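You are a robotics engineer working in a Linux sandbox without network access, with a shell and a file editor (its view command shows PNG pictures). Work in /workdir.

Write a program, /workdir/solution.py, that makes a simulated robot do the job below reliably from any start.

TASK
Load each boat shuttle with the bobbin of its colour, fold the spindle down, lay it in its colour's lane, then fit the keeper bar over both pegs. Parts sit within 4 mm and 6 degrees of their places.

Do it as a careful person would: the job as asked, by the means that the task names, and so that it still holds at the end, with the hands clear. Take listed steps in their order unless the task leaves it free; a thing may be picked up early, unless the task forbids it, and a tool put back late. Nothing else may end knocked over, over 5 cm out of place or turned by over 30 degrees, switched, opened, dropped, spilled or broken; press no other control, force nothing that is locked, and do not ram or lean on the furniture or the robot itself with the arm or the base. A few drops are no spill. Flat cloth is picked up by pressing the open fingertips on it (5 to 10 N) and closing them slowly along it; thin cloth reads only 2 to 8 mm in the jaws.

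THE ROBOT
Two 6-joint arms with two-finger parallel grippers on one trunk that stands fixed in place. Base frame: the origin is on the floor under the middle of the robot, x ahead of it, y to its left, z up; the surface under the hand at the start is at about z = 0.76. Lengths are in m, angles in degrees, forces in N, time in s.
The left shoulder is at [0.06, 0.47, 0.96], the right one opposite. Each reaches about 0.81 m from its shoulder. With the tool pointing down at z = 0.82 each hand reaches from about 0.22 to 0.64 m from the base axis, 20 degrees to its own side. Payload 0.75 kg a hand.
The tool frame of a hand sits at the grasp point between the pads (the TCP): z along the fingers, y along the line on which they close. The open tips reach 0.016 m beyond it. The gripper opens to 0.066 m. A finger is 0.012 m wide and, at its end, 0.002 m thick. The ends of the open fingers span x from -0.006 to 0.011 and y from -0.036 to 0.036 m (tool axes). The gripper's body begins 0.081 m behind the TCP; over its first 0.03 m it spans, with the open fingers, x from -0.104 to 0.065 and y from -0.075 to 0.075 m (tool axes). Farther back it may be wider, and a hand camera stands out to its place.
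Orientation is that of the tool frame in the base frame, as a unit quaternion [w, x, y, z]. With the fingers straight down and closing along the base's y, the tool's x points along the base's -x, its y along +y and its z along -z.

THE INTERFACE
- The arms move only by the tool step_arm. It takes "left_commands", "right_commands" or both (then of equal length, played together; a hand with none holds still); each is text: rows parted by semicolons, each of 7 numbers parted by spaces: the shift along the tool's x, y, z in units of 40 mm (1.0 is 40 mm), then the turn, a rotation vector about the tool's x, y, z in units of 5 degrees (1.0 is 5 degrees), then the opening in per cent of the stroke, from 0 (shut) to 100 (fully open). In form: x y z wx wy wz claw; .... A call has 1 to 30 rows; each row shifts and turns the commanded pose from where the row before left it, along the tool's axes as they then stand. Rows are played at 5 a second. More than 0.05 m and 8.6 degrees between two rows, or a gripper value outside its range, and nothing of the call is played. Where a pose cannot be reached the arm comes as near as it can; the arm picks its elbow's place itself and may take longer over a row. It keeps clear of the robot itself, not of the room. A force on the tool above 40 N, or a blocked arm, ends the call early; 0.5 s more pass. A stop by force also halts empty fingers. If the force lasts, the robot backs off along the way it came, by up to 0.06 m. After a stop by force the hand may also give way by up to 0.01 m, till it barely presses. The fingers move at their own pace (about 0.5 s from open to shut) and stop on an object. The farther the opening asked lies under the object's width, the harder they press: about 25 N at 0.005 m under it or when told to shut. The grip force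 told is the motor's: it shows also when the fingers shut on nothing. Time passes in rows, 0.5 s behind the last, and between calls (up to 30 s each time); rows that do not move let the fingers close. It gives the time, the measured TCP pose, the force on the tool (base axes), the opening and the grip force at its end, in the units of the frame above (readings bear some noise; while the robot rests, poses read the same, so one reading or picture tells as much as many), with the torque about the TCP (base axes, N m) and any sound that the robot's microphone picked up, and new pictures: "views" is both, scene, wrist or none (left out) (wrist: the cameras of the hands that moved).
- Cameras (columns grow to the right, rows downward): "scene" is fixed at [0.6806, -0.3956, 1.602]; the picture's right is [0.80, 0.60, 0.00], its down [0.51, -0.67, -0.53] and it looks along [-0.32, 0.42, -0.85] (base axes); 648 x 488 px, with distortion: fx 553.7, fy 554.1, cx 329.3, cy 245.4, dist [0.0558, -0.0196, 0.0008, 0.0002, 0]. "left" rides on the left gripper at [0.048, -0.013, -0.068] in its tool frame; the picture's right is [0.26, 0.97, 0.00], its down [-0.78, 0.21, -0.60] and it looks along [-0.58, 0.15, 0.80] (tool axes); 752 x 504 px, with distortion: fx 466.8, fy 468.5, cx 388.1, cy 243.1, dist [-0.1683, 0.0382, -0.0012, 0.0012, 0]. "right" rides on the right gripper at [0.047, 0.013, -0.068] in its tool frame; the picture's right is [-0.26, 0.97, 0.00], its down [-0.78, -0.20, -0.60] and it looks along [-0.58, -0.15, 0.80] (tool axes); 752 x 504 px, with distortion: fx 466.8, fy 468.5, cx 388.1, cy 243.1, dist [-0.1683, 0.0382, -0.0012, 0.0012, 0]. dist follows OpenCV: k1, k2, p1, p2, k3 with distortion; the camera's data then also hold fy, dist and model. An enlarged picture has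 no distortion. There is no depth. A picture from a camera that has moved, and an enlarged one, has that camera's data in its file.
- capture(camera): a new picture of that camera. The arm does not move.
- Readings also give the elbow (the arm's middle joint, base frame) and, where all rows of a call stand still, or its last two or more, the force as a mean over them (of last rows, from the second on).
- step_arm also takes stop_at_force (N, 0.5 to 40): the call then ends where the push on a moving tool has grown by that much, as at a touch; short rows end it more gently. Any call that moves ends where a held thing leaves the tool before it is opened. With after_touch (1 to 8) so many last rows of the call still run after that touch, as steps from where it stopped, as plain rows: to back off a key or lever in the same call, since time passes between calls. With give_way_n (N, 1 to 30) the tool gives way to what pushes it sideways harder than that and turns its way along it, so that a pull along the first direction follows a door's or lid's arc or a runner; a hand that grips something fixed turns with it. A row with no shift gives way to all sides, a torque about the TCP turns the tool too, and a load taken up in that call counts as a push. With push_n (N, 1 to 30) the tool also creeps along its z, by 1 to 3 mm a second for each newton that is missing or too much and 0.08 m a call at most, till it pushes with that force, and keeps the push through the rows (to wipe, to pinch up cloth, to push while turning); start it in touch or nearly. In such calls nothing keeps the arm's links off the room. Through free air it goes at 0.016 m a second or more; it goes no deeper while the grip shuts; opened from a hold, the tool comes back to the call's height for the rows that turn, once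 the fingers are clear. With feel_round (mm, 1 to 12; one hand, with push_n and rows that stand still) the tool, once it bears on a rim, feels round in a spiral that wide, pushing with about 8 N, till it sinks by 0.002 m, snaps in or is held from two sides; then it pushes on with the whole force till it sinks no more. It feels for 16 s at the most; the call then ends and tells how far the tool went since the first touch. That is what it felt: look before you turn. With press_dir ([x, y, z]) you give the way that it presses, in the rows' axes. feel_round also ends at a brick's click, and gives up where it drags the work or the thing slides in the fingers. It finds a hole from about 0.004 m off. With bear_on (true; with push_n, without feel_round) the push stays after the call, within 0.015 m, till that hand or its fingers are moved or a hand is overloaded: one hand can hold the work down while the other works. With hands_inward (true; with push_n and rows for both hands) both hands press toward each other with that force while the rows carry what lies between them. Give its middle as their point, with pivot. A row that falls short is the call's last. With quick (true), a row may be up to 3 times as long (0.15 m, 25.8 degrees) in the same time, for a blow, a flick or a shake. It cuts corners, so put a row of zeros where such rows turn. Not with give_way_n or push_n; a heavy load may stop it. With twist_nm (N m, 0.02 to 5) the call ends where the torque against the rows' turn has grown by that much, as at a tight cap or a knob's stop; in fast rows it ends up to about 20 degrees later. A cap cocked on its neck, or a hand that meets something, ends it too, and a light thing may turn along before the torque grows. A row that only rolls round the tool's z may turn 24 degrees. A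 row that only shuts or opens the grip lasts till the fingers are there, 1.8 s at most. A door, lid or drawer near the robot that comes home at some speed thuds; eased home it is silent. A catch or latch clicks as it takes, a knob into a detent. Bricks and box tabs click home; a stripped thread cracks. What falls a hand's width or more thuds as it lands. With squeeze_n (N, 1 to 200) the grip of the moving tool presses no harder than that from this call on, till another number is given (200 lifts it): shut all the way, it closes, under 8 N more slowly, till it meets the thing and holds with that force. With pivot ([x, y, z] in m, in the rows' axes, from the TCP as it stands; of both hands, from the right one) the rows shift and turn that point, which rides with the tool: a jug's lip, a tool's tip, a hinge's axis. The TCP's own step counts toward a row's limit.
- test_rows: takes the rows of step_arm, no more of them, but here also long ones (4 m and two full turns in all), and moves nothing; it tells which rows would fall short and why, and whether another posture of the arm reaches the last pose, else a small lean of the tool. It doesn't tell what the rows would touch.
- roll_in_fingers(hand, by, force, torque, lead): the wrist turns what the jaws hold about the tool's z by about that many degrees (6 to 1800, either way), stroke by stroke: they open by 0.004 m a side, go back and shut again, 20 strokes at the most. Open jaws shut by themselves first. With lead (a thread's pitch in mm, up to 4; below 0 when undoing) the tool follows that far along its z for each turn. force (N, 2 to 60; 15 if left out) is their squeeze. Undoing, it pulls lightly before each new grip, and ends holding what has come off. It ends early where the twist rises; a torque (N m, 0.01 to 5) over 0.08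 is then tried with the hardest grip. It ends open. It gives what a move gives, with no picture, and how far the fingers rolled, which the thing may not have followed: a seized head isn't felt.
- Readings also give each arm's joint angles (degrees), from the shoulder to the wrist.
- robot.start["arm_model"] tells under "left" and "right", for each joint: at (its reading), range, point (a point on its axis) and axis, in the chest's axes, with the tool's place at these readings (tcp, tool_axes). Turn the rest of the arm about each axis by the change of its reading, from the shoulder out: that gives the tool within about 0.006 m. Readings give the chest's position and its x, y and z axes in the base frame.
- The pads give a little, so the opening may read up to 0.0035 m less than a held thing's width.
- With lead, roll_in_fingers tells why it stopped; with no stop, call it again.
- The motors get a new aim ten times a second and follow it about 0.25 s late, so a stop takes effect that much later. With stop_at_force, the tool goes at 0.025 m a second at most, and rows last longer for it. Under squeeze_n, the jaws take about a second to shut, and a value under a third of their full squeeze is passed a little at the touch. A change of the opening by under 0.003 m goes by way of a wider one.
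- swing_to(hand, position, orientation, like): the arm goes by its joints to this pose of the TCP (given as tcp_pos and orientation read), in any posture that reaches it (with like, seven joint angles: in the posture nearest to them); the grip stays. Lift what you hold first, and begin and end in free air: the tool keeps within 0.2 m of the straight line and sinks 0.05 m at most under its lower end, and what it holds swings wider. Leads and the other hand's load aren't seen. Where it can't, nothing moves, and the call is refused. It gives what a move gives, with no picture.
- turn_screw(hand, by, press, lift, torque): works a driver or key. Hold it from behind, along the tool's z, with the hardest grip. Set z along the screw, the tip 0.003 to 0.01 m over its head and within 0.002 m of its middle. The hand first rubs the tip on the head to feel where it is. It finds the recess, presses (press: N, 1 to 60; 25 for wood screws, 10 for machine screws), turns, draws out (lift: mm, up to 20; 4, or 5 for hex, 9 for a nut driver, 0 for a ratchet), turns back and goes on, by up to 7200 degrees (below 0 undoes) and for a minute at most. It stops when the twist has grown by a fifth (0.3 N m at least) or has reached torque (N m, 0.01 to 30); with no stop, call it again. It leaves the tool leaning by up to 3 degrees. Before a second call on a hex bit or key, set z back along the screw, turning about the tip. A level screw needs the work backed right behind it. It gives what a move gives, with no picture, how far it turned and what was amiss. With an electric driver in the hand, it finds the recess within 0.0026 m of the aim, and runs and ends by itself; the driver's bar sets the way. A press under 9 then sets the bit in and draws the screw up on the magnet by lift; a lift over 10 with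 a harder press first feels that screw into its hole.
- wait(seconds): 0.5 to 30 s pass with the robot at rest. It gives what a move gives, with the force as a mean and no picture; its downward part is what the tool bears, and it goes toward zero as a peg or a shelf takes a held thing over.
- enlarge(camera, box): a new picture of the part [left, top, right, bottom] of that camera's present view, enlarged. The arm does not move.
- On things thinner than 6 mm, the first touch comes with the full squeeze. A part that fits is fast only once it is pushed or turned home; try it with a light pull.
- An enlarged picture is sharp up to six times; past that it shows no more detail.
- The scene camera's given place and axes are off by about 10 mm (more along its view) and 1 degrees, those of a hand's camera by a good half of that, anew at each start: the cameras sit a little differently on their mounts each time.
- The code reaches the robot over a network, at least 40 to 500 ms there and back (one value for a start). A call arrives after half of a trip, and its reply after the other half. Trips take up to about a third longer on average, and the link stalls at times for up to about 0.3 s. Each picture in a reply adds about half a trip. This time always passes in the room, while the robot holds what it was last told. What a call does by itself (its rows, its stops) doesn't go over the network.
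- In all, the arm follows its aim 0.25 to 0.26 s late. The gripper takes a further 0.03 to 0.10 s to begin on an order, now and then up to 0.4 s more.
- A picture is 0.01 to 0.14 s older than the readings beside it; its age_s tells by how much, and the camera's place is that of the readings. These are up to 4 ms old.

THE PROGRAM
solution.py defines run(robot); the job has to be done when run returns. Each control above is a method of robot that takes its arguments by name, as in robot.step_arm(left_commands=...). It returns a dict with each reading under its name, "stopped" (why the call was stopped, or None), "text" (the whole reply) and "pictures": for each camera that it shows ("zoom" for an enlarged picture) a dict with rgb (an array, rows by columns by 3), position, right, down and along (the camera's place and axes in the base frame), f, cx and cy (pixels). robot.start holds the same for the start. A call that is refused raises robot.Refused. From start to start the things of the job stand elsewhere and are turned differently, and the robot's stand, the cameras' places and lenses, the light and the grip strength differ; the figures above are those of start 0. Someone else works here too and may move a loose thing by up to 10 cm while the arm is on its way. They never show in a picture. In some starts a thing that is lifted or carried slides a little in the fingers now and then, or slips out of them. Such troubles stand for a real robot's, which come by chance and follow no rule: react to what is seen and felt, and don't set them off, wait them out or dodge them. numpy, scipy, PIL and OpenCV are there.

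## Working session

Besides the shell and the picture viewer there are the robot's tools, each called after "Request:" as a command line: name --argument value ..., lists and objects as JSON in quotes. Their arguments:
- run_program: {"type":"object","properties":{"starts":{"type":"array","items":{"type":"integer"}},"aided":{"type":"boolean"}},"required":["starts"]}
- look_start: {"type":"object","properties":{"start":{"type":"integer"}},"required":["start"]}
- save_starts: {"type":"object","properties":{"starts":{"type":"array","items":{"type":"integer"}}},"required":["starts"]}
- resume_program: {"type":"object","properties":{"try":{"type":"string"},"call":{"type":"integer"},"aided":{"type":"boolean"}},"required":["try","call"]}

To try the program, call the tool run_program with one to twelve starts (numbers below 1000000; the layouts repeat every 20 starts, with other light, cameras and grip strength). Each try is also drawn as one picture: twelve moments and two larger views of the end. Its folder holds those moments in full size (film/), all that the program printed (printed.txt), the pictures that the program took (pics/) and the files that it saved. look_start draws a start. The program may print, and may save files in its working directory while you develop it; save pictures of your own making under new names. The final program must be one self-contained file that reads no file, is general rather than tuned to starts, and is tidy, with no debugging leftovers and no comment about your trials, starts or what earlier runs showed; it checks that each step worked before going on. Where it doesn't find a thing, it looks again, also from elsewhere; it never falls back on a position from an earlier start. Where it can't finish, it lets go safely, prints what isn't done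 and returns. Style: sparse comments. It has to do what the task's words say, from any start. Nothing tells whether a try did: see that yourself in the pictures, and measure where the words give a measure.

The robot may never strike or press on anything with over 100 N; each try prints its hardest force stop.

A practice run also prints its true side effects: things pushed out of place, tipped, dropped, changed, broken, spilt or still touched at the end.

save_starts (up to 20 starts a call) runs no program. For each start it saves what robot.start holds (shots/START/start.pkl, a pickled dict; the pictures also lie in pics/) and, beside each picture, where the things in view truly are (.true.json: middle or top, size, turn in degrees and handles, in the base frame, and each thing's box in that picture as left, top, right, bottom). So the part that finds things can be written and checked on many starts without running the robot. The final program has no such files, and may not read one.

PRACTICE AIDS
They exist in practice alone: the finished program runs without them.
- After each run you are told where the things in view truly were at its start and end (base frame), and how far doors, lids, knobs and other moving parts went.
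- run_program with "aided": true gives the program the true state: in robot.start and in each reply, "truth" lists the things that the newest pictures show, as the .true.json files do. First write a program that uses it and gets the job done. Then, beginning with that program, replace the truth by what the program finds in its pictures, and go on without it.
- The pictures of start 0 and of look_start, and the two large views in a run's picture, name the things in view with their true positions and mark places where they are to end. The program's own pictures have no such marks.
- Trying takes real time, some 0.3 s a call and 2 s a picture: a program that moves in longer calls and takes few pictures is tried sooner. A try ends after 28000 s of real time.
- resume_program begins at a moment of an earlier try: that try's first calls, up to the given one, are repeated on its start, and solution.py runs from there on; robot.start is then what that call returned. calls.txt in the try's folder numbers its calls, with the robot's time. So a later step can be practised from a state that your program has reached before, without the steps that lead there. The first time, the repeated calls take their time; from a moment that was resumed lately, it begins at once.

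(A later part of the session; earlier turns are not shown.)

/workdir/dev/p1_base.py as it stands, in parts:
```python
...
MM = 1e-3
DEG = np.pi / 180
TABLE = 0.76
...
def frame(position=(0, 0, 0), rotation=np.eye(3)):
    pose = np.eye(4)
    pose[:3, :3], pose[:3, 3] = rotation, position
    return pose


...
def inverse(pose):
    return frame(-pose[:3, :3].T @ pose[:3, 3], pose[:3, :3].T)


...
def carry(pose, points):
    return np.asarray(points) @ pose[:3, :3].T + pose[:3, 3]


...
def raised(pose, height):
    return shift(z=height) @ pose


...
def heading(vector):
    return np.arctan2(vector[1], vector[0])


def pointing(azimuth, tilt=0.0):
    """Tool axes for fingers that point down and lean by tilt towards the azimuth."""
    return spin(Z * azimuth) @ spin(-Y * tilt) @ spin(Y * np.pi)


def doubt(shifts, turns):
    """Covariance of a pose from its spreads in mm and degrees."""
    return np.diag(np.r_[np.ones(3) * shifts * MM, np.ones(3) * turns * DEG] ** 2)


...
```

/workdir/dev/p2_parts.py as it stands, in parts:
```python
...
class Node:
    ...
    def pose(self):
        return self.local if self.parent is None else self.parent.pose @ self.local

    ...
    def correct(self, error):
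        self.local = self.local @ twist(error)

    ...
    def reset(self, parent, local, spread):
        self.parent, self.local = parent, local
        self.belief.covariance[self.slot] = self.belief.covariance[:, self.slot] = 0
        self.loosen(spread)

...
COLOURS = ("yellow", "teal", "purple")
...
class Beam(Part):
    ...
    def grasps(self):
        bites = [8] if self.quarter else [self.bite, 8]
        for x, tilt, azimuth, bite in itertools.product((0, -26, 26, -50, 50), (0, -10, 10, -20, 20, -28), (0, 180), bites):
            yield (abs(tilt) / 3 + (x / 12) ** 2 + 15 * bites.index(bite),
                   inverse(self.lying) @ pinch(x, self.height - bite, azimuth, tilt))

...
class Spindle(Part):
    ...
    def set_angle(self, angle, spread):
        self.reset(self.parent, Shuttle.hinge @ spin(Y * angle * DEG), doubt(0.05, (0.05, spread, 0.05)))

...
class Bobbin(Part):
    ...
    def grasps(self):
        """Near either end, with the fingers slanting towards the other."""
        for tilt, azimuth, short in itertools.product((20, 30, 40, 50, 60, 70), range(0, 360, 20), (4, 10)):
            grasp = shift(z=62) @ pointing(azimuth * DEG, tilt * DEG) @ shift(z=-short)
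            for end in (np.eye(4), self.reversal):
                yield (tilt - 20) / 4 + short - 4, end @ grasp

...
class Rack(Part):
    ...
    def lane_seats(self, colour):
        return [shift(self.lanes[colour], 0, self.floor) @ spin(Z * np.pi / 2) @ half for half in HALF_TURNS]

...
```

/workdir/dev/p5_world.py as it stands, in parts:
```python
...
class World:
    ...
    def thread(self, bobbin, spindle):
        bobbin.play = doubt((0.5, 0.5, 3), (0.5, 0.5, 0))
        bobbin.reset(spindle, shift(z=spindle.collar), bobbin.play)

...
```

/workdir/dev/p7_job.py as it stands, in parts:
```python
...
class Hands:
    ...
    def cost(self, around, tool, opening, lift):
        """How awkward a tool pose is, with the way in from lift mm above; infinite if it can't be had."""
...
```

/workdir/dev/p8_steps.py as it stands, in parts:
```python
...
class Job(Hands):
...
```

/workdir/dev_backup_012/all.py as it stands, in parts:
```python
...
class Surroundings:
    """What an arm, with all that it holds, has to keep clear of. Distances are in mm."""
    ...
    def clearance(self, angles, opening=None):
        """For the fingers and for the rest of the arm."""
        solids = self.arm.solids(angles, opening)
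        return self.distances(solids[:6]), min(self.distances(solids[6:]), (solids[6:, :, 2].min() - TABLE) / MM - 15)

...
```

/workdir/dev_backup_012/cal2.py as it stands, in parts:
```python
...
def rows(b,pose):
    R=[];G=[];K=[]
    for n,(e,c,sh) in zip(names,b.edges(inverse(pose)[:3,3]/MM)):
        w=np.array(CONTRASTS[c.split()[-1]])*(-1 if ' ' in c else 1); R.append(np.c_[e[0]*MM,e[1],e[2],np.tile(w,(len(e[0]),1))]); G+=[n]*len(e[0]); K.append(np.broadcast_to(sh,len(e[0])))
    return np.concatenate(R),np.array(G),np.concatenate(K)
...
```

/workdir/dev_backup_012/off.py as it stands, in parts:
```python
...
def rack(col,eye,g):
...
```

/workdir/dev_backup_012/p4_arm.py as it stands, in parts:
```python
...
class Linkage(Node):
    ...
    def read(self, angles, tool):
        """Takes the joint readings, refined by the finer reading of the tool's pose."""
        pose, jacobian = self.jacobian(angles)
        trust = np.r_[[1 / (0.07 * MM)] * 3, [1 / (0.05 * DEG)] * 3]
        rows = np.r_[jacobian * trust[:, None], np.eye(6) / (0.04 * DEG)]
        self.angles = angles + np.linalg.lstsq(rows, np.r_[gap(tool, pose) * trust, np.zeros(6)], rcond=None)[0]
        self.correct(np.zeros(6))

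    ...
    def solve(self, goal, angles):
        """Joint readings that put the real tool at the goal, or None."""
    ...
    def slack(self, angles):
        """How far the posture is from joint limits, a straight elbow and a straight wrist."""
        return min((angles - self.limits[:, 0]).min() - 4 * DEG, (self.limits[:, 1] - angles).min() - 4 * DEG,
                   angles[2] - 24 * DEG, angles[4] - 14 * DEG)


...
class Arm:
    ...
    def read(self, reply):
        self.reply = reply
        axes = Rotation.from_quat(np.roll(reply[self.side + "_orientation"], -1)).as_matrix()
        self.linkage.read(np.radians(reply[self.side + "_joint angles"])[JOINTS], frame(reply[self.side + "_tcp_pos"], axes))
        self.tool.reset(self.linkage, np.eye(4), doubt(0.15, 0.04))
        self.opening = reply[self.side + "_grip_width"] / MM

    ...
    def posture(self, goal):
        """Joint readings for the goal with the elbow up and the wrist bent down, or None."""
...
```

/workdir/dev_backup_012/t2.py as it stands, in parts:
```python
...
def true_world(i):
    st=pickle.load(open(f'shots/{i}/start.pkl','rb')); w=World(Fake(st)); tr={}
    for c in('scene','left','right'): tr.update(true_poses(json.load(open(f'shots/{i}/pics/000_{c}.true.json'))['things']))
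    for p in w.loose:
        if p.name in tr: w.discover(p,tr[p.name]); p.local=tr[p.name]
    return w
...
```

```bash
cd /workdir && cat dev/p8*.py; cat dev/dbg.py
```

```text
# ---------------------------------------------------------------- the job

class Job(Hands):
    def load(self, colour):
        world, arm = self.world, self.left
        bobbin, spindle, shuttle = world.bobbins[colour], world.spindles[colour], world.shuttles[colour]
        self.find(shuttle)
        if spindle.missed:
            self.gauge(shuttle, spindle)
        seat = self.take(bobbin, shuttle, [spindle.local @ seat for seat in spindle.seats()], 95)

        def at(depth):
            return shuttle.pose @ seat @ shift(z=spindle.tip - spindle.collar - depth) @ inverse(bobbin.local)

        self.approach(arm, lambda: at(-20), shuttle, bobbin)
        arm.go(at(-5))
        self.watch(arm, shuttle, bobbin)
        mouth = [bobbin.local[:3, 3]]
        arm.settle(at(-3), 1, mouth)
        arm.creep(at(7), mouth, free=False)
        for depth in (7, 25, 55, 84):
            if depth > 7:
                arm.go(at(depth), pace=8, free=False)
            note("depth", depth, arm.miss(at(depth), mouth), arm.reply["left_contact_force"])
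            if arm.miss(at(depth), mouth)[0, 2] > 5.5:
                raise Setback(f"the {bobbin.name} does not slide on")
        world.inspect(shuttle, bobbin)
        if length(arm.miss(at(84), mouth))[0] > 6 or shuttle.missed:
            raise Setback(f"the {bobbin.name} missed its spindle")
        self.release(arm, bobbin, spindle)
        world.thread(bobbin, spindle)
        spindle.loosen(spindle.free_play / 4)
        self.find(shuttle, bobbin)
        note("seat", bobbin.local[:3, 3] / MM, spindle.angle)

    def gauge(self, shuttle, spindle):
        """Looks from the side at a bare spindle that may have been knocked."""
        arm, middle = self.left, carry(shuttle.pose, np.array([-35, 0, 55]) * MM)
        across = heading(shuttle.pose[:3, 1]) - heading(middle - arm.linkage.pivots[1])
        for swing in (across / DEG % 180, across / DEG % 180 - 180):
            if self.aim_camera(arm, middle, swing, 25) and spindle in self.world.glance(arm, shuttle, spindle):
                note("gauged", spindle.angle)
                return

    def fold(self, colour):
        world, arm = self.world, self.left
        bobbin, spindle, shuttle = world.bobbins[colour], world.spindles[colour], world.shuttles[colour]
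        self.find(shuttle, bobbin)
        self.park(but=arm)
        around, start = Surroundings(world, arm, [shuttle]), spindle.angle

        def touch(angle, hold, off=0):
            """Tool pose with the leading corner of the fingertips on the bobbin's back."""
            corner = (shuttle.hinge @ spin(Y * angle * DEG) @ shift(-9.5 - off, 0, 78))[:3, 3]
            return shuttle.pose @ frame(corner) @ hold

        holds = [(abs(tilt) / 4, spin(-Y * tilt * DEG) @ shift(-6, 0, 16) @ half @ pointing(0))
                 for tilt in (0, 15, -15, 30, -30) for half in HALF_TURNS]
        cost, hold = min(((penalty + self.cost(around, touch(start, hold, 14), 7, 35) + self.cost(around, touch(90, hold), 7, 35), hold)
                          for penalty, hold in holds), key=lambda option: option[0])
        if np.isinf(cost):
            raise Setback(f"the {spindle.name} is out of reach")
        arm.open_to(7)
        self.approach(arm, lambda: raised(touch(start, hold, 14), 35), shuttle, bobbin)
        arm.go(touch(start, hold, 12))
        arm.settle(touch(start, hold, 12), 2, tries=2)
        for end in (30, 65, 93 if start < 75 else 184 - start):
            if end > start:
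                arm.go(*[touch(angle, hold) for angle in np.linspace(start, end, 5)], pace=8, free=False)
                spindle.set_angle(min(end, 90), 15)
                if end < 90:
                    world.inspect(shuttle, bobbin)
                start = end
                note("fold", end, spindle.angle, arm.miss(touch(end, hold), [0 * X]), arm.reply["left_contact_force"])
        arm.go(raised(arm.tool.pose, 60))
        self.find(shuttle, bobbin)
        note("folded", spindle.angle, bobbin.local[:3, 3] / MM)

    def lay(self, colour):
        world, arm = self.world, self.left
        shuttle, rack = world.shuttles[colour], world.rack
        seat = self.take(shuttle, rack, rack.lane_seats(colour), 50)
        others = [carry(p.pose, p.solids) for p in world.loose if p.found and p is not rack and not world.holder(p)]
        if room(carry(rack.pose @ seat, shuttle.skin), np.concatenate([NOTHING, *others])) < 0:
            self.put_away(arm)
            raise Setback(f"something lies in the {colour} lane")

        def at(aside, height, lean=1):
            """With lean, one corner of the hull hangs lowest; aside is the shift towards that corner."""
            return (rack.pose @ seat @ shift(aside, aside, height) @ spin(lean * DEG * np.array([-9, 1.6, 0]))
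                    @ inverse(shuttle.local))

        self.approach(arm, lambda: at(0, 45, 0), rack, shuttle)
        arm.go(at(-2.5, 16))
        self.watch(arm, rack, shuttle)
        ends = carry(shuttle.local, np.array([(-70, 0, 0), (70, 0, 0)]) * MM)
        arm.settle(at(-2.5, 13), 1.3, ends, tries=3)
        for stage in ((-2.5, 7), (2, 7), (2, 3, 0.3), (0.5, -0.5, 0)):
            if len(stage) == 2:
                arm.creep(at(*stage), ends, free=False)
            else:
                arm.go(at(*stage), pace=5, free=False)
            note("stage", stage, untwist(inverse(rack.pose @ seat) @ shuttle.pose) / np.repeat([MM, DEG], 3), arm.reply["left_contact_force"])
        world.inspect(rack, shuttle)
        note("held", untwist(inverse(rack.pose @ seat) @ shuttle.pose) / np.repeat([MM, DEG], 3))
        self.release(arm, shuttle, rack)
        world.glance(arm, rack, shuttle)
        self.find(rack, shuttle)
        note("laid", untwist(inverse(seat) @ shuttle.local) / np.repeat([MM, DEG], 3))

    def fit_bar(self, _):
        world, arm = self.world, self.left
        bar, rack = world.bar, world.rack
        seat = self.take(bar, rack, rack.bar_seats(), 50)

        def at(height):
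            return rack.pose @ shift(z=height) @ seat @ inverse(bar.local)

        self.approach(arm, lambda: at(38), rack, bar)
        arm.go(at(26))
        self.watch(arm, rack, bar)
        holes = carry(bar.local, np.outer(rack.pegs, X) * MM)
        arm.settle(at(24), 0.9, holes)
        arm.creep(at(14), holes, free=False)
        for height in (14, 0.5):
            if height < 14:
                arm.go(at(height), pace=5, free=False)
            note("height", height, arm.miss(at(height), holes).ravel(), arm.reply["left_contact_force"])
            if arm.miss(at(height), holes)[:, 2].mean() > 5:
                raise Setback("the bar does not slide over the pegs")
        world.inspect(rack, bar)
        self.release(arm, bar, rack)
        world.glance(arm, rack, bar)
        self.find(rack, bar)
        note("bar", untwist(inverse(seat) @ bar.local) / np.repeat([MM, DEG], 3))

    def approach(self, arm, tool, *parts):
        """Travels to the pose that tool() gives, again if the parts turn out to lie elsewhere."""
        for _ in range(3):
            planned = tool()
            self.travel(arm, planned)
            self.watch(arm, *parts)
            if length(gap(tool(), planned)[:3]) < 12 * MM and length(gap(tool(), planned)[3:]) < 10 * DEG:
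                return
        raise Setback(f"the {parts[0].name} does not stay put")

    # ------------------------------------------------------------ what is done

    def is_seated(self, part, base, seats):
        if not (part.found and base.found) or self.world.holder(part):
            return False
        errors = [untwist(inverse(base.pose @ seat) @ part.pose) for seat in seats]
        return any(length(error[:3]) < 3 * MM and length(error[3:]) < 3.5 * DEG and abs(error[4]) < 1.2 * DEG for error in errors)

    def undone(self):
        """The next step for each colour, and for the bar; as (step, colour, part that it moves, words)."""
        world, steps = self.world, []
        for colour in COLOURS:
            bobbin, spindle, shuttle = world.bobbins[colour], world.spindles[colour], world.shuttles[colour]
            if bobbin.parent is not spindle:
                steps.append((self.load, colour, bobbin, f"load the {shuttle.name}"))
            elif spindle.angle < 86.5:
                steps.append((self.fold, colour, spindle, f"fold the {spindle.name} down"))
            elif not self.is_seated(shuttle, world.rack, world.rack.lane_seats(colour)):
                steps.append((self.lay, colour, shuttle, f"lay the {shuttle.name} in its lane"))
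        if not self.is_seated(world.bar, world.rack, world.rack.bar_seats()):
            steps.append((self.fit_bar, None, world.bar, "fit the keeper bar"))
        return steps

    def next_step(self, tries):
        """What is in a hand comes first and the bar last; a step that keeps failing waits for the others.
        Things are taken in an order in which none is carried over the others."""
        def rank(step):
            action, _, part, words = step
            towards = self.world.rack.pose[:3, 3] if action == self.lay else self.left.linkage.pivots[1]
            return (not self.world.holder(part), tries[words] // 2, (self.fold, self.load, self.lay, self.fit_bar).index(action),
                    length(part.pose[:3, 3] - towards))

        steps = self.undone()
        if not steps or steps[-1][0] != self.fit_bar:
            return None
        return min([step for step in steps[:-1] or steps if tries[step[3]] < TRIES], key=rank, default=None)

    def perform(self, action, colour, part):
        for arm in self.world.arms:
            if self.world.load_of(arm) not in (None, part):
                self.put_away(arm)
        action(colour)

    def attempt(self, action, *arguments):
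        try:
            action(*arguments)
            return True
        except (Setback, self.robot.Refused) as trouble:
            print(f"Setback: {trouble}")
            return False

    def survey(self):
        """With the hands out of the way, looks at all parts."""
        world = self.world
        self.park()
        seen = world.scan(*world.loose)
        for group in (world.shuttles.values(), [world.bar, *world.bobbins.values()]):
            parts = [part for part in (world.rack, *group) if part.found]
            seen |= world.inspect(*parts) if parts else {}
        self.find(*[part for part in world.loose if part not in seen])

    def work(self):
        world, tries = self.world, Counter()
        self.attempt(self.survey)
        for arm in (self.right, self.left):
            self.attempt(self.calibrate, arm)
        while step := self.next_step(tries):
            tries[step[3]] += 1
            if not self.attempt(self.perform, *step[:3]):
                any(self.attempt(self.recover) for _ in range(2))
            if not self.next_step(tries):
                for arm in world.arms:
                    any(not world.load_of(arm) or self.attempt(self.put_away, arm) for _ in range(3))
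                self.attempt(self.survey)
        words = [step[3] for step in self.undone()]
        print("Not done: " + "; ".join(words) if words else "All three shuttles are loaded and laid, and the bar is fitted.")


def run(robot):
    Job(robot).work()


# ================= development wrapper
import pickle, time, traceback, os
np.set_printoptions(precision=2, suppress=True, linewidth=220)
_log = open('log.txt', 'w'); _S = dict(n=0, clock=0, pic=0, truth={}, t0=time.process_time()); _rec = []
def note(*a): print('%3d %5.0f' % (_S['n'], _S['clock']), *a, file=_log, flush=True)
def _overlay(world, view):
    im = np.ascontiguousarray((view.rgb ** .8 * 255).astype('u1')[:, :, ::-1]); ci = inverse(view.camera.pose)
    for p in world.parts:
        if not p.found: continue
        so = carry(ci, np.concatenate([carry(o.pose, o.solids) for o in world.parts if o.found and o is not p] + [world.arm_solids(view.camera)]))
        pose = ci @ p.pose; o = view.outline(p, pose, so)
        if len(o[0]) == 0: continue
        reach = max(2, .7 * view.focal[0] * MM / max(length(pose[:3, 3]), .08))
        px, ac, th = view.trace(pose, o, reach); uv = view.project(carry(pose, o[0])); hit = th & (np.abs(((px - uv) * ac).sum(1)) < .35 * reach)
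        for (u, v), h in zip(uv, hit): cv2.circle(im, (int(round(u)), int(round(v))), 1, (0, 255, 0) if h else (0, 0, 255), -1)
    return im
class _Robot:
    def __init__(s, r): s.r = r; s.start = r.start; s.Refused = r.Refused; _rec.append(('start', {}, r.start))
    def __getattr__(s, name):
        def call(**kw):
            out = getattr(s.r, name)(**kw); _S['n'] += 1; _S['clock'] = out.get('clock', _S['clock'])
            _rec.append((name, kw, {k: v for k, v in out.items() if k != 'pictures'}))
            if out.get('stopped'): note('STOPPED', out['stopped'])
            for line in out.get('text', '').splitlines():
                if any(w in line.lower() for w in ('sound', 'thud', 'click', 'short', 'heard')): note('TEXT', line[:200])
            return out
        return call
_study = World.study
def study(self, picture, camera, wanted=(), *a, **k):
    _S['seen'] = []; _sightings.clear()
    before = {p.name: p.pose for p in self.parts if p.found}
    r = _study(self, picture, camera, wanted, *a, **k); _S['pic'] += 1
    cam = 'scene' if camera is self.scene_camera else 'left' if camera is self.arms[0].camera else 'right'
    note('  pic', cam, ' '.join(_S['seen']), *[('MISS:' if p.missed else 'hid:') + ''.join(w[:2] for w in p.name.split()) for p in wanted if p not in r])
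    os.makedirs('ov', exist_ok=True)
    cv2.imwrite('ov/%03d_%s.jpg' % (_S['n'], cam), _overlay(self, View(picture, camera, self.arm_solids(camera))), [1, 88])
    return r
World.study = study
_accept = World.accept
def accept(self, camera, part, sighting, wanted, witness, seen):
    _S['obs'] = None; new = _S.get('loose') == 'NEW'; _S['loose'] = 'NEW' if new else ''; r = _accept(self, camera, part, sighting, wanted, witness, seen)
    if r and (wanted or _S['loose']): _S['seen'].append(_S['obs'] + ('W' if witness and '!' in _S['loose'] else ''))
    elif not r: _S['seen'].append('rej:%s[%d/%d%s]' % (''.join(w[:2] for w in part.name.split()), sighting.hits, sighting.points, _S['loose']))
    _S['loose'] = ''
    return r
World.accept = accept
_observe = Belief.observe
def observe(self, node, origin, seen, weight):
    e = self.relation(node, origin)[0]; chi = _surprise(self, node, origin, seen, weight); d = untwist(inverse(e) @ seen); b = _sightings.get(id(seen)) or Sighting(seen)
    _S['obs'] = '%s[%d/%d x%.0f%s %.1fmm %.1fd]' % (''.join(w[:2] for w in node.name.split()), b.hits, b.points, chi, _S['loose'], length(d[:3]) / MM, length(d[3:]) / DEG)
    _observe(self, node, origin, seen, weight)
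Belief.observe = observe
_surprise = Belief.surprise
def surprise(self, *a):
    c = _surprise(self, *a)
    if c >= 30: _S['loose'] += '!%d' % c
    return c
Belief.surprise = surprise
_discover = World.discover
def discover(self, *a): _S['loose'] = 'NEW'; _discover(self, *a); a[0].quarter and note('OVERTURNED', a[0].name, a[0].quarter)
World.discover = discover
_sightings = {}; _sinit = Sighting.__init__
def sinit(self, *a, **k): _sinit(self, *a, **k); _sightings[id(self.pose)] = self
Sighting.__init__ = sinit
def _wrap(cls, name):
    f = getattr(cls, name)
    def g(self, *a, **k):
        note(name, *[getattr(x, 'name', getattr(x, 'side', x)) for x in a if isinstance(x, (str, Part, Arm))])
        try: return f(self, *a, **k)
        except Setback as e:
            if not hasattr(e, 'told'): e.told = 1; note('SETBACK', name, e)
            raise
    setattr(cls, name, g)
for _n in 'load fold lay fit_bar survey'.split(): _wrap(Job, _n)
for _n in 'pick pass_over set_down recover turn_up'.split(): _wrap(Hands, _n)
_attempt = Job.attempt
def attempt(self, action, *a):
    def act(*a):
        try: action(*a)
        except self.robot.Refused as e: note('REFUSED', e); raise
    if _S['n'] > 900: raise KeyError('too many calls')
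    return _attempt(self, act, *a)
Job.attempt = attempt
_settle = Arm.settle
def settle(self, goal, tolerance, points=((0, 0, 0),), *a, **k):
    n = _S['n']; _settle(self, goal, tolerance, points, *a, **k); note('  settle', _S['n'] - n, self.miss(goal, points).ravel())
Arm.settle = settle
_grip = Arm.grip
def grip(self, *a, **k):
    _grip(self, *a, **k); note('  grip', a, '->', round(self.opening, 1), self.reply[self.side + '_finger_force'], 'tilt %.0f' % np.degrees(np.arccos(-self.tool.pose[2, 2])), 'q', np.round(self.angles / DEG))
Arm.grip = grip
_follow = Arm.follow; _moves = []
def follow(self, path, *a, **k):
    before = (self.angles, self.aim, self.lag.state.copy())
    try: _follow(self, path, *a, **k)
    finally: _moves.append((_S['n'], self.side, *before, np.array(path), self.aim, self.angles, k.get('free', a[1] if len(a) > 1 else True)))
Arm.follow = follow
_run = run
def run(robot):
    try: _run(_Robot(robot))
    except Exception:
        note(traceback.format_exc()); print(traceback.format_exc()[-300:])
    note('END cpu %.0f pics %d' % (time.process_time() - _S['t0'], _S['pic']))
    pickle.dump(_rec, open('rec.pkl', 'wb')); pickle.dump(_moves, open('moves.pkl', 'wb'))
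```

```bash
cd /workdir && cp -r dev dev_backup_013 && grep -v '  pic' runs/013_start37/log.txt | sed -n 1,200p | cut -c1-170 | tail -70; cat dev/t4.py; cat dev/t2.py | head -40; cat dev/lib.py | head -60
```

```text
190   367   settle 3 [0.22 1.83 0.47 0.16 1.19 1.3 ]
191   368 stage (-2.5, 7) [ -2.71  -3.49   6.67 -10.04   1.05   0.07] [-8.2, 12.9, 0.5]
192   369 stage (2, 7) [ 0.41 -0.03  7.08 -9.81  1.21  0.21] [-0.6, 2.7, 1.2]
193   372 stage (2, 3, 0.3) [ 1.63  0.74  0.91 -3.17  0.41  0.11] [8.3, -12.3, -3.8]
194   374 stage (0.5, -0.5, 0) [ 0.86  0.9   0.44 -0.12  0.12 -0.06] [6.8, -11.0, -2.0]
195   374 held [ 0.93  0.71  0.24 -0.18  0.07 -0.03]
196   377   grip (45,) -> 44.5 0.0 tilt 10 q [53. 50. 63. -6. 64. 55.]
199   379 laid [ 1.03  0.49 -0.31 -0.69  0.18 -0.22]
199   379 lay purple
201   379 pick left purple shuttle rack
206   395   settle 0 [ 0.7  -0.05  1.22]
207   397   grip (0,) -> 34.8 32.7 tilt 1 q [22. 34. 94.  2. 55. 19.]
209   399 set_down left purple shuttle
215   412   grip (45,) -> 45.0 0.1 tilt 1 q [ 28.  25. 110.   3.  48.  59.]
216   414 SETBACK lay the purple shuttle cannot be brought to its place as it was held
216   414 recover
219   419 lay purple
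221   419 pick left purple shuttle rack
226   437   settle 0 [ 1.    0.42 -0.77]
227   439   grip (0,) -> 35.2 33.3 tilt 1 q [ 28.  25. 110.   2.  48.  59.]
229   441 set_down left purple shuttle
235   452   grip (45,) -> 45.1 0.0 tilt 1 q [ 28.  25. 110.   3.  48.  58.]
236   454 SETBACK lay the purple shuttle cannot be brought to its place as it was held
236   454 recover
239   459 lay yellow
241   459 pick left yellow shuttle rack
247   475   settle 1 [-0.27 -0.69 -1.06]
248   477   grip (0,) -> 35.2 32.5 tilt 10 q [ 8. 40. 84. -2. 49. 25.]
257   495   settle 1 [-0.46  0.4   0.06 -0.5   0.49 -1.55]
258   496 stage (-2.5, 7) [-3.33 -2.74  7.26 -8.71  2.53  0.12] [-8.2, 6.7, 2.2]
259   498 stage (2, 7) [-0.23 -0.2   6.8  -8.64  2.46  0.02] [-8.5, 4.9, 1.5]
260   500 stage (2, 3, 0.3) [-0.08  0.5   3.89 -2.86  0.62  0.19] [-7.1, 7.8, 0.3]
261   502 stage (0.5, -0.5, 0) [-0.37  0.67 -0.06 -0.14  0.03  0.19] [-8.0, 7.7, 1.0]
262   502 held [-0.25  0.68 -0.05 -0.06  0.05  0.2 ]
263   504   grip (45,) -> 44.9 0.0 tilt 10 q [47. 45. 72. -6. 59. 49.]
266   507 laid [ 0.06  0.5  -0.37 -0.02 -0.06  0.13]
266   507 lay purple
268   507 pick left purple shuttle rack
273   525   settle 0 [0.82 0.09 0.84]
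274   527   grip (0,) -> 35.0 33.3 tilt 1 q [ 25.  27. 107.   2.  49.  55.]
276   530 set_down left purple shuttle
282   541   grip (45,) -> 45.1 0.1 tilt 0 q [ 16.  28. 105.   3.  50.  47.]
283   543 SETBACK lay the purple shuttle cannot be brought to its place as it was held
283   543 recover
286   548 lay purple
288   548 pick left purple shuttle rack
293   565   settle 0 [-0.8   0.59 -0.18]
294   568   grip (0,) -> 35.4 33.4 tilt 1 q [ 20.  25. 110.   2.  47.  51.]
296   570 set_down left purple shuttle
302   581   grip (45,) -> 44.7 0.1 tilt 1 q [ 19.  25. 110.   4.  47.  49.]
303   582 SETBACK lay the purple shuttle cannot be brought to its place as it was held
303   582 recover
306   588 lay purple
308   588 pick left purple shuttle rack
313   604   settle 0 [ 0.04 -0.62 -0.12]
314   606   grip (0,) -> 35.0 33.0 tilt 1 q [ 20.  25. 110.   2.  48.  50.]
316   609 set_down left purple shuttle
322   620   grip (45,) -> 45.2 0.2 tilt 1 q [ 19.  25. 110.   4.  47.  49.]
323   621 SETBACK lay the purple shuttle cannot be brought to its place as it was held
323   621 recover
326   626 lay purple
328   626 pick left purple shuttle rack
333   643   settle 0 [-0.38 -0.02 -0.57]
334   645   grip (0,) -> 35.3 32.8 tilt 1 q [ 20.  25. 110.   2.  48.  50.]
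336   647 set_down left purple shuttle
342   658   grip (45,) -> 45.0 0.1 tilt 0 q [ 19.  25. 111.   3.  47.  49.]
343   660 SETBACK lay the purple shuttle cannot be brought to its place as it was held
343   660 recover
346   665 survey
349   665 END cpu 233 pics 176
# planning feasibility on the true layouts
from t2 import *
for i in map(int,sys.argv[1:]):
    w=true_world(i); J=Job.__new__(Job); J.world=w; J.left,J.right=w.arms; arm=J.left; out=[]; t0=time.time()
    for a in w.arms:
        sh=a.linkage.pivots[1]; a.linkage.angles=a.posture(frame((sh[0]+.22,sh[1],TABLE+.28))@pointing(0)); a.linkage.correct(np.zeros(6))
    if not all(p.found for p in w.loose): print(i,'incomplete'); continue
    def tilt(T): return round(np.degrees(np.arccos(-T[2,2])))
    for c in sorted(COLOURS,key=lambda c:length(w.bobbins[c].pose[:3,3]-arm.linkage.pivots[1])):
        b,sp=w.bobbins[c],w.spindles[c]; g=J.choose(arm,b,[sp.pose@s for s in sp.seats()],95); out.append(None if g is None else tilt(b.pose@g))
        w.fixtures.append(carry(frame((*b.pose[:2,3],TABLE)),[post(0,4,0,38),post(0,25,0,12)]))
        w.thread(b,sp); sp.set_angle(90,1)
    for c in sorted(COLOURS,key=lambda c:length(w.shuttles[c].pose[:3,3]-arm.linkage.pivots[1])):
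        s=w.shuttles[c]; g=J.choose(arm,s,[w.rack.pose@x for x in w.rack.lane_seats(c)],50); out.append(None if g is None else (tilt(s.pose@g),round(carry(g,(0,0,.016))[0]/MM)))
        s.reset(w.rack,w.rack.lane_seats(c)[0],doubt(1,1))
    b=w.bar; G=[w.rack.pose@x for x in w.rack.bar_seats()]; g=J.choose(arm,b,G,50); out.append(None if g is None else ('L',tilt(b.pose@g),round(carry(g,(0,0,.016))[0]/MM)))
    spots=[w.rack.pose@x for x in J.rack_spots(b)]; g=J.choose(J.right,b,spots,40); out.append(None if g is None else ('R',tilt(b.pose@g),round(carry(g,(0,0,.016))[0]/MM)))
    print(i,out,len(spots),'%.0fs'%(time.time()-t0),flush=True)
from lib import *
def true_world(i):
    st=pickle.load(open(f'shots/{i}/start.pkl','rb')); w=World(Fake(st)); tr={}
    for c in('scene','left','right'): tr.update(true_poses(json.load(open(f'shots/{i}/pics/000_{c}.true.json'))['things']))
    for p in w.loose:
        if p.name in tr: w.discover(p,tr[p.name]); p.local=tr[p.name]
    return w
if __name__=='__main__':
  for i in range(20):
    w=true_world(i); arm=w.arms[1]; res=[]
    for off in(0,20,40,60,75):
        ok=[]
        for tilt in(0,10,-10,20,-20,30,-30):
            for sg,fl,gf in itertools.product((1,-1),(0,1),(0,1)):
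                g=shift(sg*off,0,3)@pointing(fl*np.pi,tilt*DEG)@shift(z=-16)
                a=arm.posture(w.bar.pose@g)
                if a is None: continue
                G=w.rack.pose@shift(z=39)@spin(Z*np.pi*gf)@g
                b=arm.posture(G)
                if b is None or arm.posture(raised(G,35)) is None: continue
                ok.append((tilt,round(min(arm.linkage.slack(a),arm.linkage.slack(b))/DEG)))
        res.append((off,sorted(set(ok),key=lambda t:-t[1])[:2]))
    print(i,w.rack.pose[:2,3],w.bar.pose[:2,3],round(heading(w.bar.pose[:3,0])/DEG),[r for r in res if r[1]][:3])
import sys,glob,pickle,json,time,os
sys.path.insert(0,'/workdir/dev')
os.environ.setdefault('OMP_NUM_THREADS','1'); os.environ.setdefault('OPENBLAS_NUM_THREADS','1')
exec(compile(''.join(open(f).read() for f in sorted(glob.glob('/workdir/dev/p[0-9]_*.py'))),'/workdir/dev/all.py','exec'))
open('/workdir/dev/all.py','w').write(''.join(open(f).read() for f in sorted(glob.glob('/workdir/dev/p[0-9]_*.py'))))
np.set_printoptions(precision=2,suppress=True,linewidth=220)
from mont import mont
class Fake:
    def __init__(s,start): s.start=start
def true_poses(things):
    out={}
    for t in things:
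        n=t['name']; w=n.split()
        k=w[0]+' shuttle' if 'boat' in n else 'rack' if 'rack' in n else 'bar' if 'keeper' in n else w[0]+' bobbin' if 'bobbin' in n else None
        if k: out[k]=frame([*t['centre'][:2],t['foot_top_z'][0]],turn(Z*t['yaw']*DEG))
    return out
def overlay(world,view,parts=None,arms=True):
    im=np.ascontiguousarray((view.rgb**.8*255).astype('u1')[:,:,::-1]); ci=inverse(view.camera.pose)
    if arms:
        for s in carry(ci,world.arm_solids(view.camera)):
            for a,b in itertools.combinations(range(8),2):
                if bin(a^b).count('1')==1:
                    P=np.linspace(s[a],s[b],12); ok=P[:,2]>.01
                    if ok.sum()>1: cv2.polylines(im,[view.project(P[ok]).round().astype('i4')],False,(255,200,0),1)
    for p in parts or world.parts:
        if not p.found: continue
        so=carry(ci,np.concatenate([carry(o.pose,o.solids) for o in world.parts if o.found and o is not p]+[world.arm_solids(view.camera)]))
        pose=ci@p.pose; o=view.outline(p,pose,so)
        if len(o[0])==0: continue
        sc=view.focal[0]*MM/max(length(pose[:3,3]),.08); reach=max(2,.7*sc)
        px,ac,th=view.trace(pose,o,reach); uv=view.project(carry(pose,o[0])); hit=th&(np.abs(((px-uv)*ac).sum(1))<.35*reach)
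        for (u,v),h in zip(uv,hit): cv2.circle(im,(int(round(u)),int(round(v))),1,(0,255,0) if h else (0,0,255),-1)
    return im
```

```bash
cd /workdir && cat > dev/t9.py <<'EOF'
from t2 import *
i=int(sys.argv[1]); c=sys.argv[2]
w=true_world(i); J=Job.__new__(Job); J.world=w; J.left,J.right=w.arms; arm=J.left
for a in w.arms:
    sh=a.linkage.pivots[1]; a.linkage.angles=a.posture(frame((sh[0]+.22,sh[1],TABLE+.28))@pointing(0)); a.linkage.correct(np.zeros(6))
for k in COLOURS:
    w.thread(w.bobbins[k],w.spindles[k]); w.spindles[k].set_angle(90,1)
w.shuttles['teal'].reset(w.rack,w.rack.lane_seats('teal')[0],doubt(1,1))
s=w.shuttles[c]; around=Surroundings(w,arm,[s]); rows=[]
print(w.rack.pose[:3,3],heading(w.rack.pose[:3,0])/DEG, s.pose[:3,3],heading(s.pose[:3,0])/DEG)
for pen,g in s.grasps():
    c0=J.cost(around,s.pose@g,s.opening,50)
    for seat in w.rack.lane_seats(c):
        T=w.rack.pose@seat@g; c1=J.cost(around,T,s.width+8,50); q=arm.posture(T)
        if np.isfinite(c0+c1): rows.append((pen+c0+c1,pen,c0,c1,carry(g,(0,0,.016))/MM,np.degrees(np.arccos(-T[2,2])),around.clearance(q,44),around.clearance(q,41),arm.linkage.slack(q)/DEG))
for r in sorted(rows,key=lambda r:r[0])[:8]: print(*[np.round(x,1) for x in r])
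EOF
python3 dev/t9.py 17 purple; grep -n -A8 'pick left purple shuttle' runs/013_start37/log.txt | head -14 | cut -c1-200
```

```text
[0.44 0.08 0.76] -93.0 [0.47 0.29 0.76] 176.0
17.7 4.7 6.4 6.7 [26.  0. 11.] 0.0 [ 4.5 53.6] [ 4.5 53.6] 27.1
17.9 4.7 6.3 6.9 [-26.   0.  11.] 0.0 [ 4.5 33.5] [ 4.5 33.5] 19.7
19.4 4.7 6.3 8.4 [-26.   0.  11.] 0.0 [ 4.5 30. ] [ 4.5 30. ] 27.1
19.8 4.7 6.4 8.8 [26.  0. 11.] 0.0 [ 4.5 56. ] [ 4.5 56. ] 19.7
21.8 8.0 6.7 7.1 [26.  0. 12.] 10.0 [ 4.  58.7] [ 4.  58.7] 31.3
22.8 8.0 6.3 8.4 [-26.   0.  12.] 10.0 [ 4.3 35.4] [ 4.3 35.4] 31.3
28.1 8.0 11.7 8.4 [26.  0. 12.] 10.0 [ 4.3 35.4] [ 4.3 35.4] 31.3
28.3 8.0 6.3 14.0 [-26.   0.  12.] 10.0 [ 4.3 35.4] [ 4.3 35.4] 12.7
174:201   379 pick left purple shuttle rack
175-203   390   pic scene push[106/118 x15 0.4mm 0.3d]
176-204   392   pic left push[92/99 x4 0.4mm 0.2d]
177-206   395   pic left push[96/104 x4 0.2mm 0.2d]
178-206   395   settle 0 [ 0.7  -0.05  1.22]
179-207   397   grip (0,) -> 34.8 32.7 tilt 1 q [22. 34. 94.  2. 55. 19.]
180-209   399   pic left push[86/96 x1 0.3mm 0.6d]
181-209   399 set_down left purple shuttle
182-211   406   pic scene push[50/62 x9 1.1mm 0.9d]
--
191:221   419 pick left purple shuttle rack
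192-223   432   pic scene push[91/108 x2 0.3mm 0.2d]
193-224   434   pic left push[95/100 x3 1.2mm 0.5d]
194-226   437   pic left push[97/104 x5 0.3mm 0.4d]
```

```bash
cd /workdir && grep -v '  pic' runs/013_start37/log.txt | grep -E 'pick|pass|set_down|SETB|load|lay|laid|recover|OVER' | head -24 | cut -c1-150; sed -n 160,190p runs/013_start37/log.txt | cut -c1-170; cat dev/t5.py | head -30; cat dev/replay.py
```

```text
 51   123 load yellow
 54   123 pick left yellow bobbin yellow shuttle
 90   183 load teal
 95   188 pick left teal bobbin teal shuttle
131   261 load purple
134   261 pick left purple bobbin purple shuttle
172   333 lay teal
173   333 pick left teal shuttle rack
199   379 laid [ 1.03  0.49 -0.31 -0.69  0.18 -0.22]
199   379 lay purple
201   379 pick left purple shuttle rack
209   399 set_down left purple shuttle
216   414 SETBACK lay the purple shuttle cannot be brought to its place as it was held
216   414 recover
219   419 lay purple
221   419 pick left purple shuttle rack
229   441 set_down left purple shuttle
236   454 SETBACK lay the purple shuttle cannot be brought to its place as it was held
236   454 recover
239   459 lay yellow
241   459 pick left yellow shuttle rack
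266   507 laid [ 0.06  0.5  -0.37 -0.02 -0.06  0.13]
266   507 lay purple
268   507 pick left purple shuttle rack
190   367   settle 3 [0.22 1.83 0.47 0.16 1.19 1.3 ]
191   368 stage (-2.5, 7) [ -2.71  -3.49   6.67 -10.04   1.05   0.07] [-8.2, 12.9, 0.5]
192   369 stage (2, 7) [ 0.41 -0.03  7.08 -9.81  1.21  0.21] [-0.6, 2.7, 1.2]
193   372 stage (2, 3, 0.3) [ 1.63  0.74  0.91 -3.17  0.41  0.11] [8.3, -12.3, -3.8]
194   374 stage (0.5, -0.5, 0) [ 0.86  0.9   0.44 -0.12  0.12 -0.06] [6.8, -11.0, -2.0]
195   374   pic scene ra[207/242 x0 0.2mm 0.0d] tesh[88/88 x6 0.5mm 0.4d]
195   374 held [ 0.93  0.71  0.24 -0.18  0.07 -0.03]
196   377   grip (45,) -> 44.5 0.0 tilt 10 q [53. 50. 63. -6. 64. 55.]
198   379   pic left ra[87/90 x5 0.6mm 0.1d] tesh[118/119 x1 1.0mm 0.5d]
199   379   pic scene ra[217/250 x0 0.2mm 0.0d] tesh[125/126 x5 0.8mm 0.9d]
199   379 laid [ 1.03  0.49 -0.31 -0.69  0.18 -0.22]
199   379 lay purple
200   379   pic scene ra[218/251 x0 0.2mm 0.0d]
201   379   pic scene push[124/126 x17 0.3mm 0.4d]
201   379 pick left purple shuttle rack
203   390   pic scene push[106/118 x15 0.4mm 0.3d]
204   392   pic left push[92/99 x4 0.4mm 0.2d]
206   395   pic left push[96/104 x4 0.2mm 0.2d]
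206   395   settle 0 [ 0.7  -0.05  1.22]
207   397   grip (0,) -> 34.8 32.7 tilt 1 q [22. 34. 94.  2. 55. 19.]
209   399   pic left push[86/96 x1 0.3mm 0.6d]
209   399 set_down left purple shuttle
211   406   pic scene push[50/62 x9 1.1mm 0.9d]
212   408   pic left push[93/96 x2 0.3mm 0.3d]
215   412   grip (45,) -> 45.0 0.1 tilt 1 q [ 28.  25. 110.   3.  48.  59.]
216   414 SETBACK lay the purple shuttle cannot be brought to its place as it was held
216   414 recover
219   419   pic scene ra[260/273 x13 1.1mm 0.1d] yesh[126/126 x20 1.0mm 0.2d] tesh[111/126 x13 1.0mm 1.9d] push[125/126 x1 1.6mm 1.0d] yebo[40/40 x2 0.4mm 0.3d] tebo[34/3
219   419 lay purple
220   419   pic scene ra[224/253 x1 0.2mm 0.0d]
221   419   pic scene push[105/126 x0!31 1.3mm 0.3d]
import sys; sys.path.insert(0,'/workdir/dev')
from replay import *
import sys
run=sys.argv[1]; g=program(run); globals().update({k:v for k,v in g.items() if k[0]!='_'}); run=sys.argv[1]
R=Replay(run,int(sys.argv[2])); J=Job(g['_Robot'](R))
try: J.work()
except R.End as e: print(e)
w=J.world
"""replay a recorded run through the current code (valid while the call sequence is the same)"""
import sys,os,pickle,json,glob,cv2,numpy as np
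os.environ.setdefault('OMP_NUM_THREADS','1')
import functools
@functools.lru_cache(None)
def index(run):
    rec=pickle.load(open(f'/workdir/runs/{run}/rec.pkl','rb')); fs=sorted(glob.glob(f'/workdir/runs/{run}/pics/*.png'),key=lambda f:int(os.path.basename(f).split('_')[0]))
    fs=[f for f in fs if not os.path.basename(f).startswith('000_')]
    ns=[n for n,(name,kw,r) in enumerate(rec) if name in('capture','enlarge') or kw.get('views') in('wrist','scene')]
    return dict(zip(ns,fs))
def pictures(run,n):
    out={}
    for f in [index(run)[n]] if n in index(run) else []:
        k=os.path.basename(f)[:-4].split('_')[1]; j=json.load(open(f[:-4]+'.json'))
        j={a:np.array(b) if isinstance(b,list) else b for a,b in j.items()}; j['rgb']=cv2.imread(f)[:,:,::-1].copy(); out[k]=j
    return out
class Replay:
    class Refused(Exception): pass
    class End(BaseException): pass
    def __init__(s,run,upto=10**9):
        s.run=run; s.rec=pickle.load(open(f'/workdir/runs/{run}/rec.pkl','rb')); s.start=s.rec[0][2]; s.n=0; s.upto=upto
    def __getattr__(s,name):
        def call(**kw):
            s.n+=1
            if s.n>=len(s.rec) or s.n>s.upto: raise s.End('end')
            if s.rec[s.n][0]!=name or s.rec[s.n][1].get('views')!=kw.get('views'): raise s.End(f'diverged at {s.n}')
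            return dict(s.rec[s.n][2],pictures=pictures(s.run,s.n))
        return call
def program(run=None):
    g={'__name__':'sol'}; f=f'/workdir/runs/{run}/solution.py' if run else '/workdir/solution.py'
    os.makedirs('/workdir/tmp',exist_ok=True); os.chdir('/workdir/tmp'); exec(compile(open(f).read(),f,'exec'),g); return g
```

```bash
cd /workdir && cat > dev/t10.py <<'EOF'
exec(open('/workdir/dev/t5.py').read())
arm=J.left; s=w.shuttles['purple']; print(s.parent is arm.tool, carry(inverse(s.local),(0,0,.016))/MM)
around=Surroundings(w,arm)
for seat in w.rack.lane_seats('purple'):
    T=w.rack.pose@seat@inverse(s.local); q=arm.posture(T); print(q if q is None else (q/DEG, around.clearance(q,41), around.clearance(q,44), arm.linkage.solve(raised(T,50),q)))
print([f.reshape(-1,3).mean(0) for f in w.fixtures])
EOF
timeout 500 python3 dev/t10.py 013_start37 209 2>&1 | tail
```

```text
Setback: the fingers did not get round the purple shuttle
diverged at 209
False [ 465.86  317.94 -739.75]
None
None
[array([ 0.42, -0.12,  0.77]), array([ 0.48, -0.12,  0.77]), array([ 0.54, -0.13,  0.77])]
```

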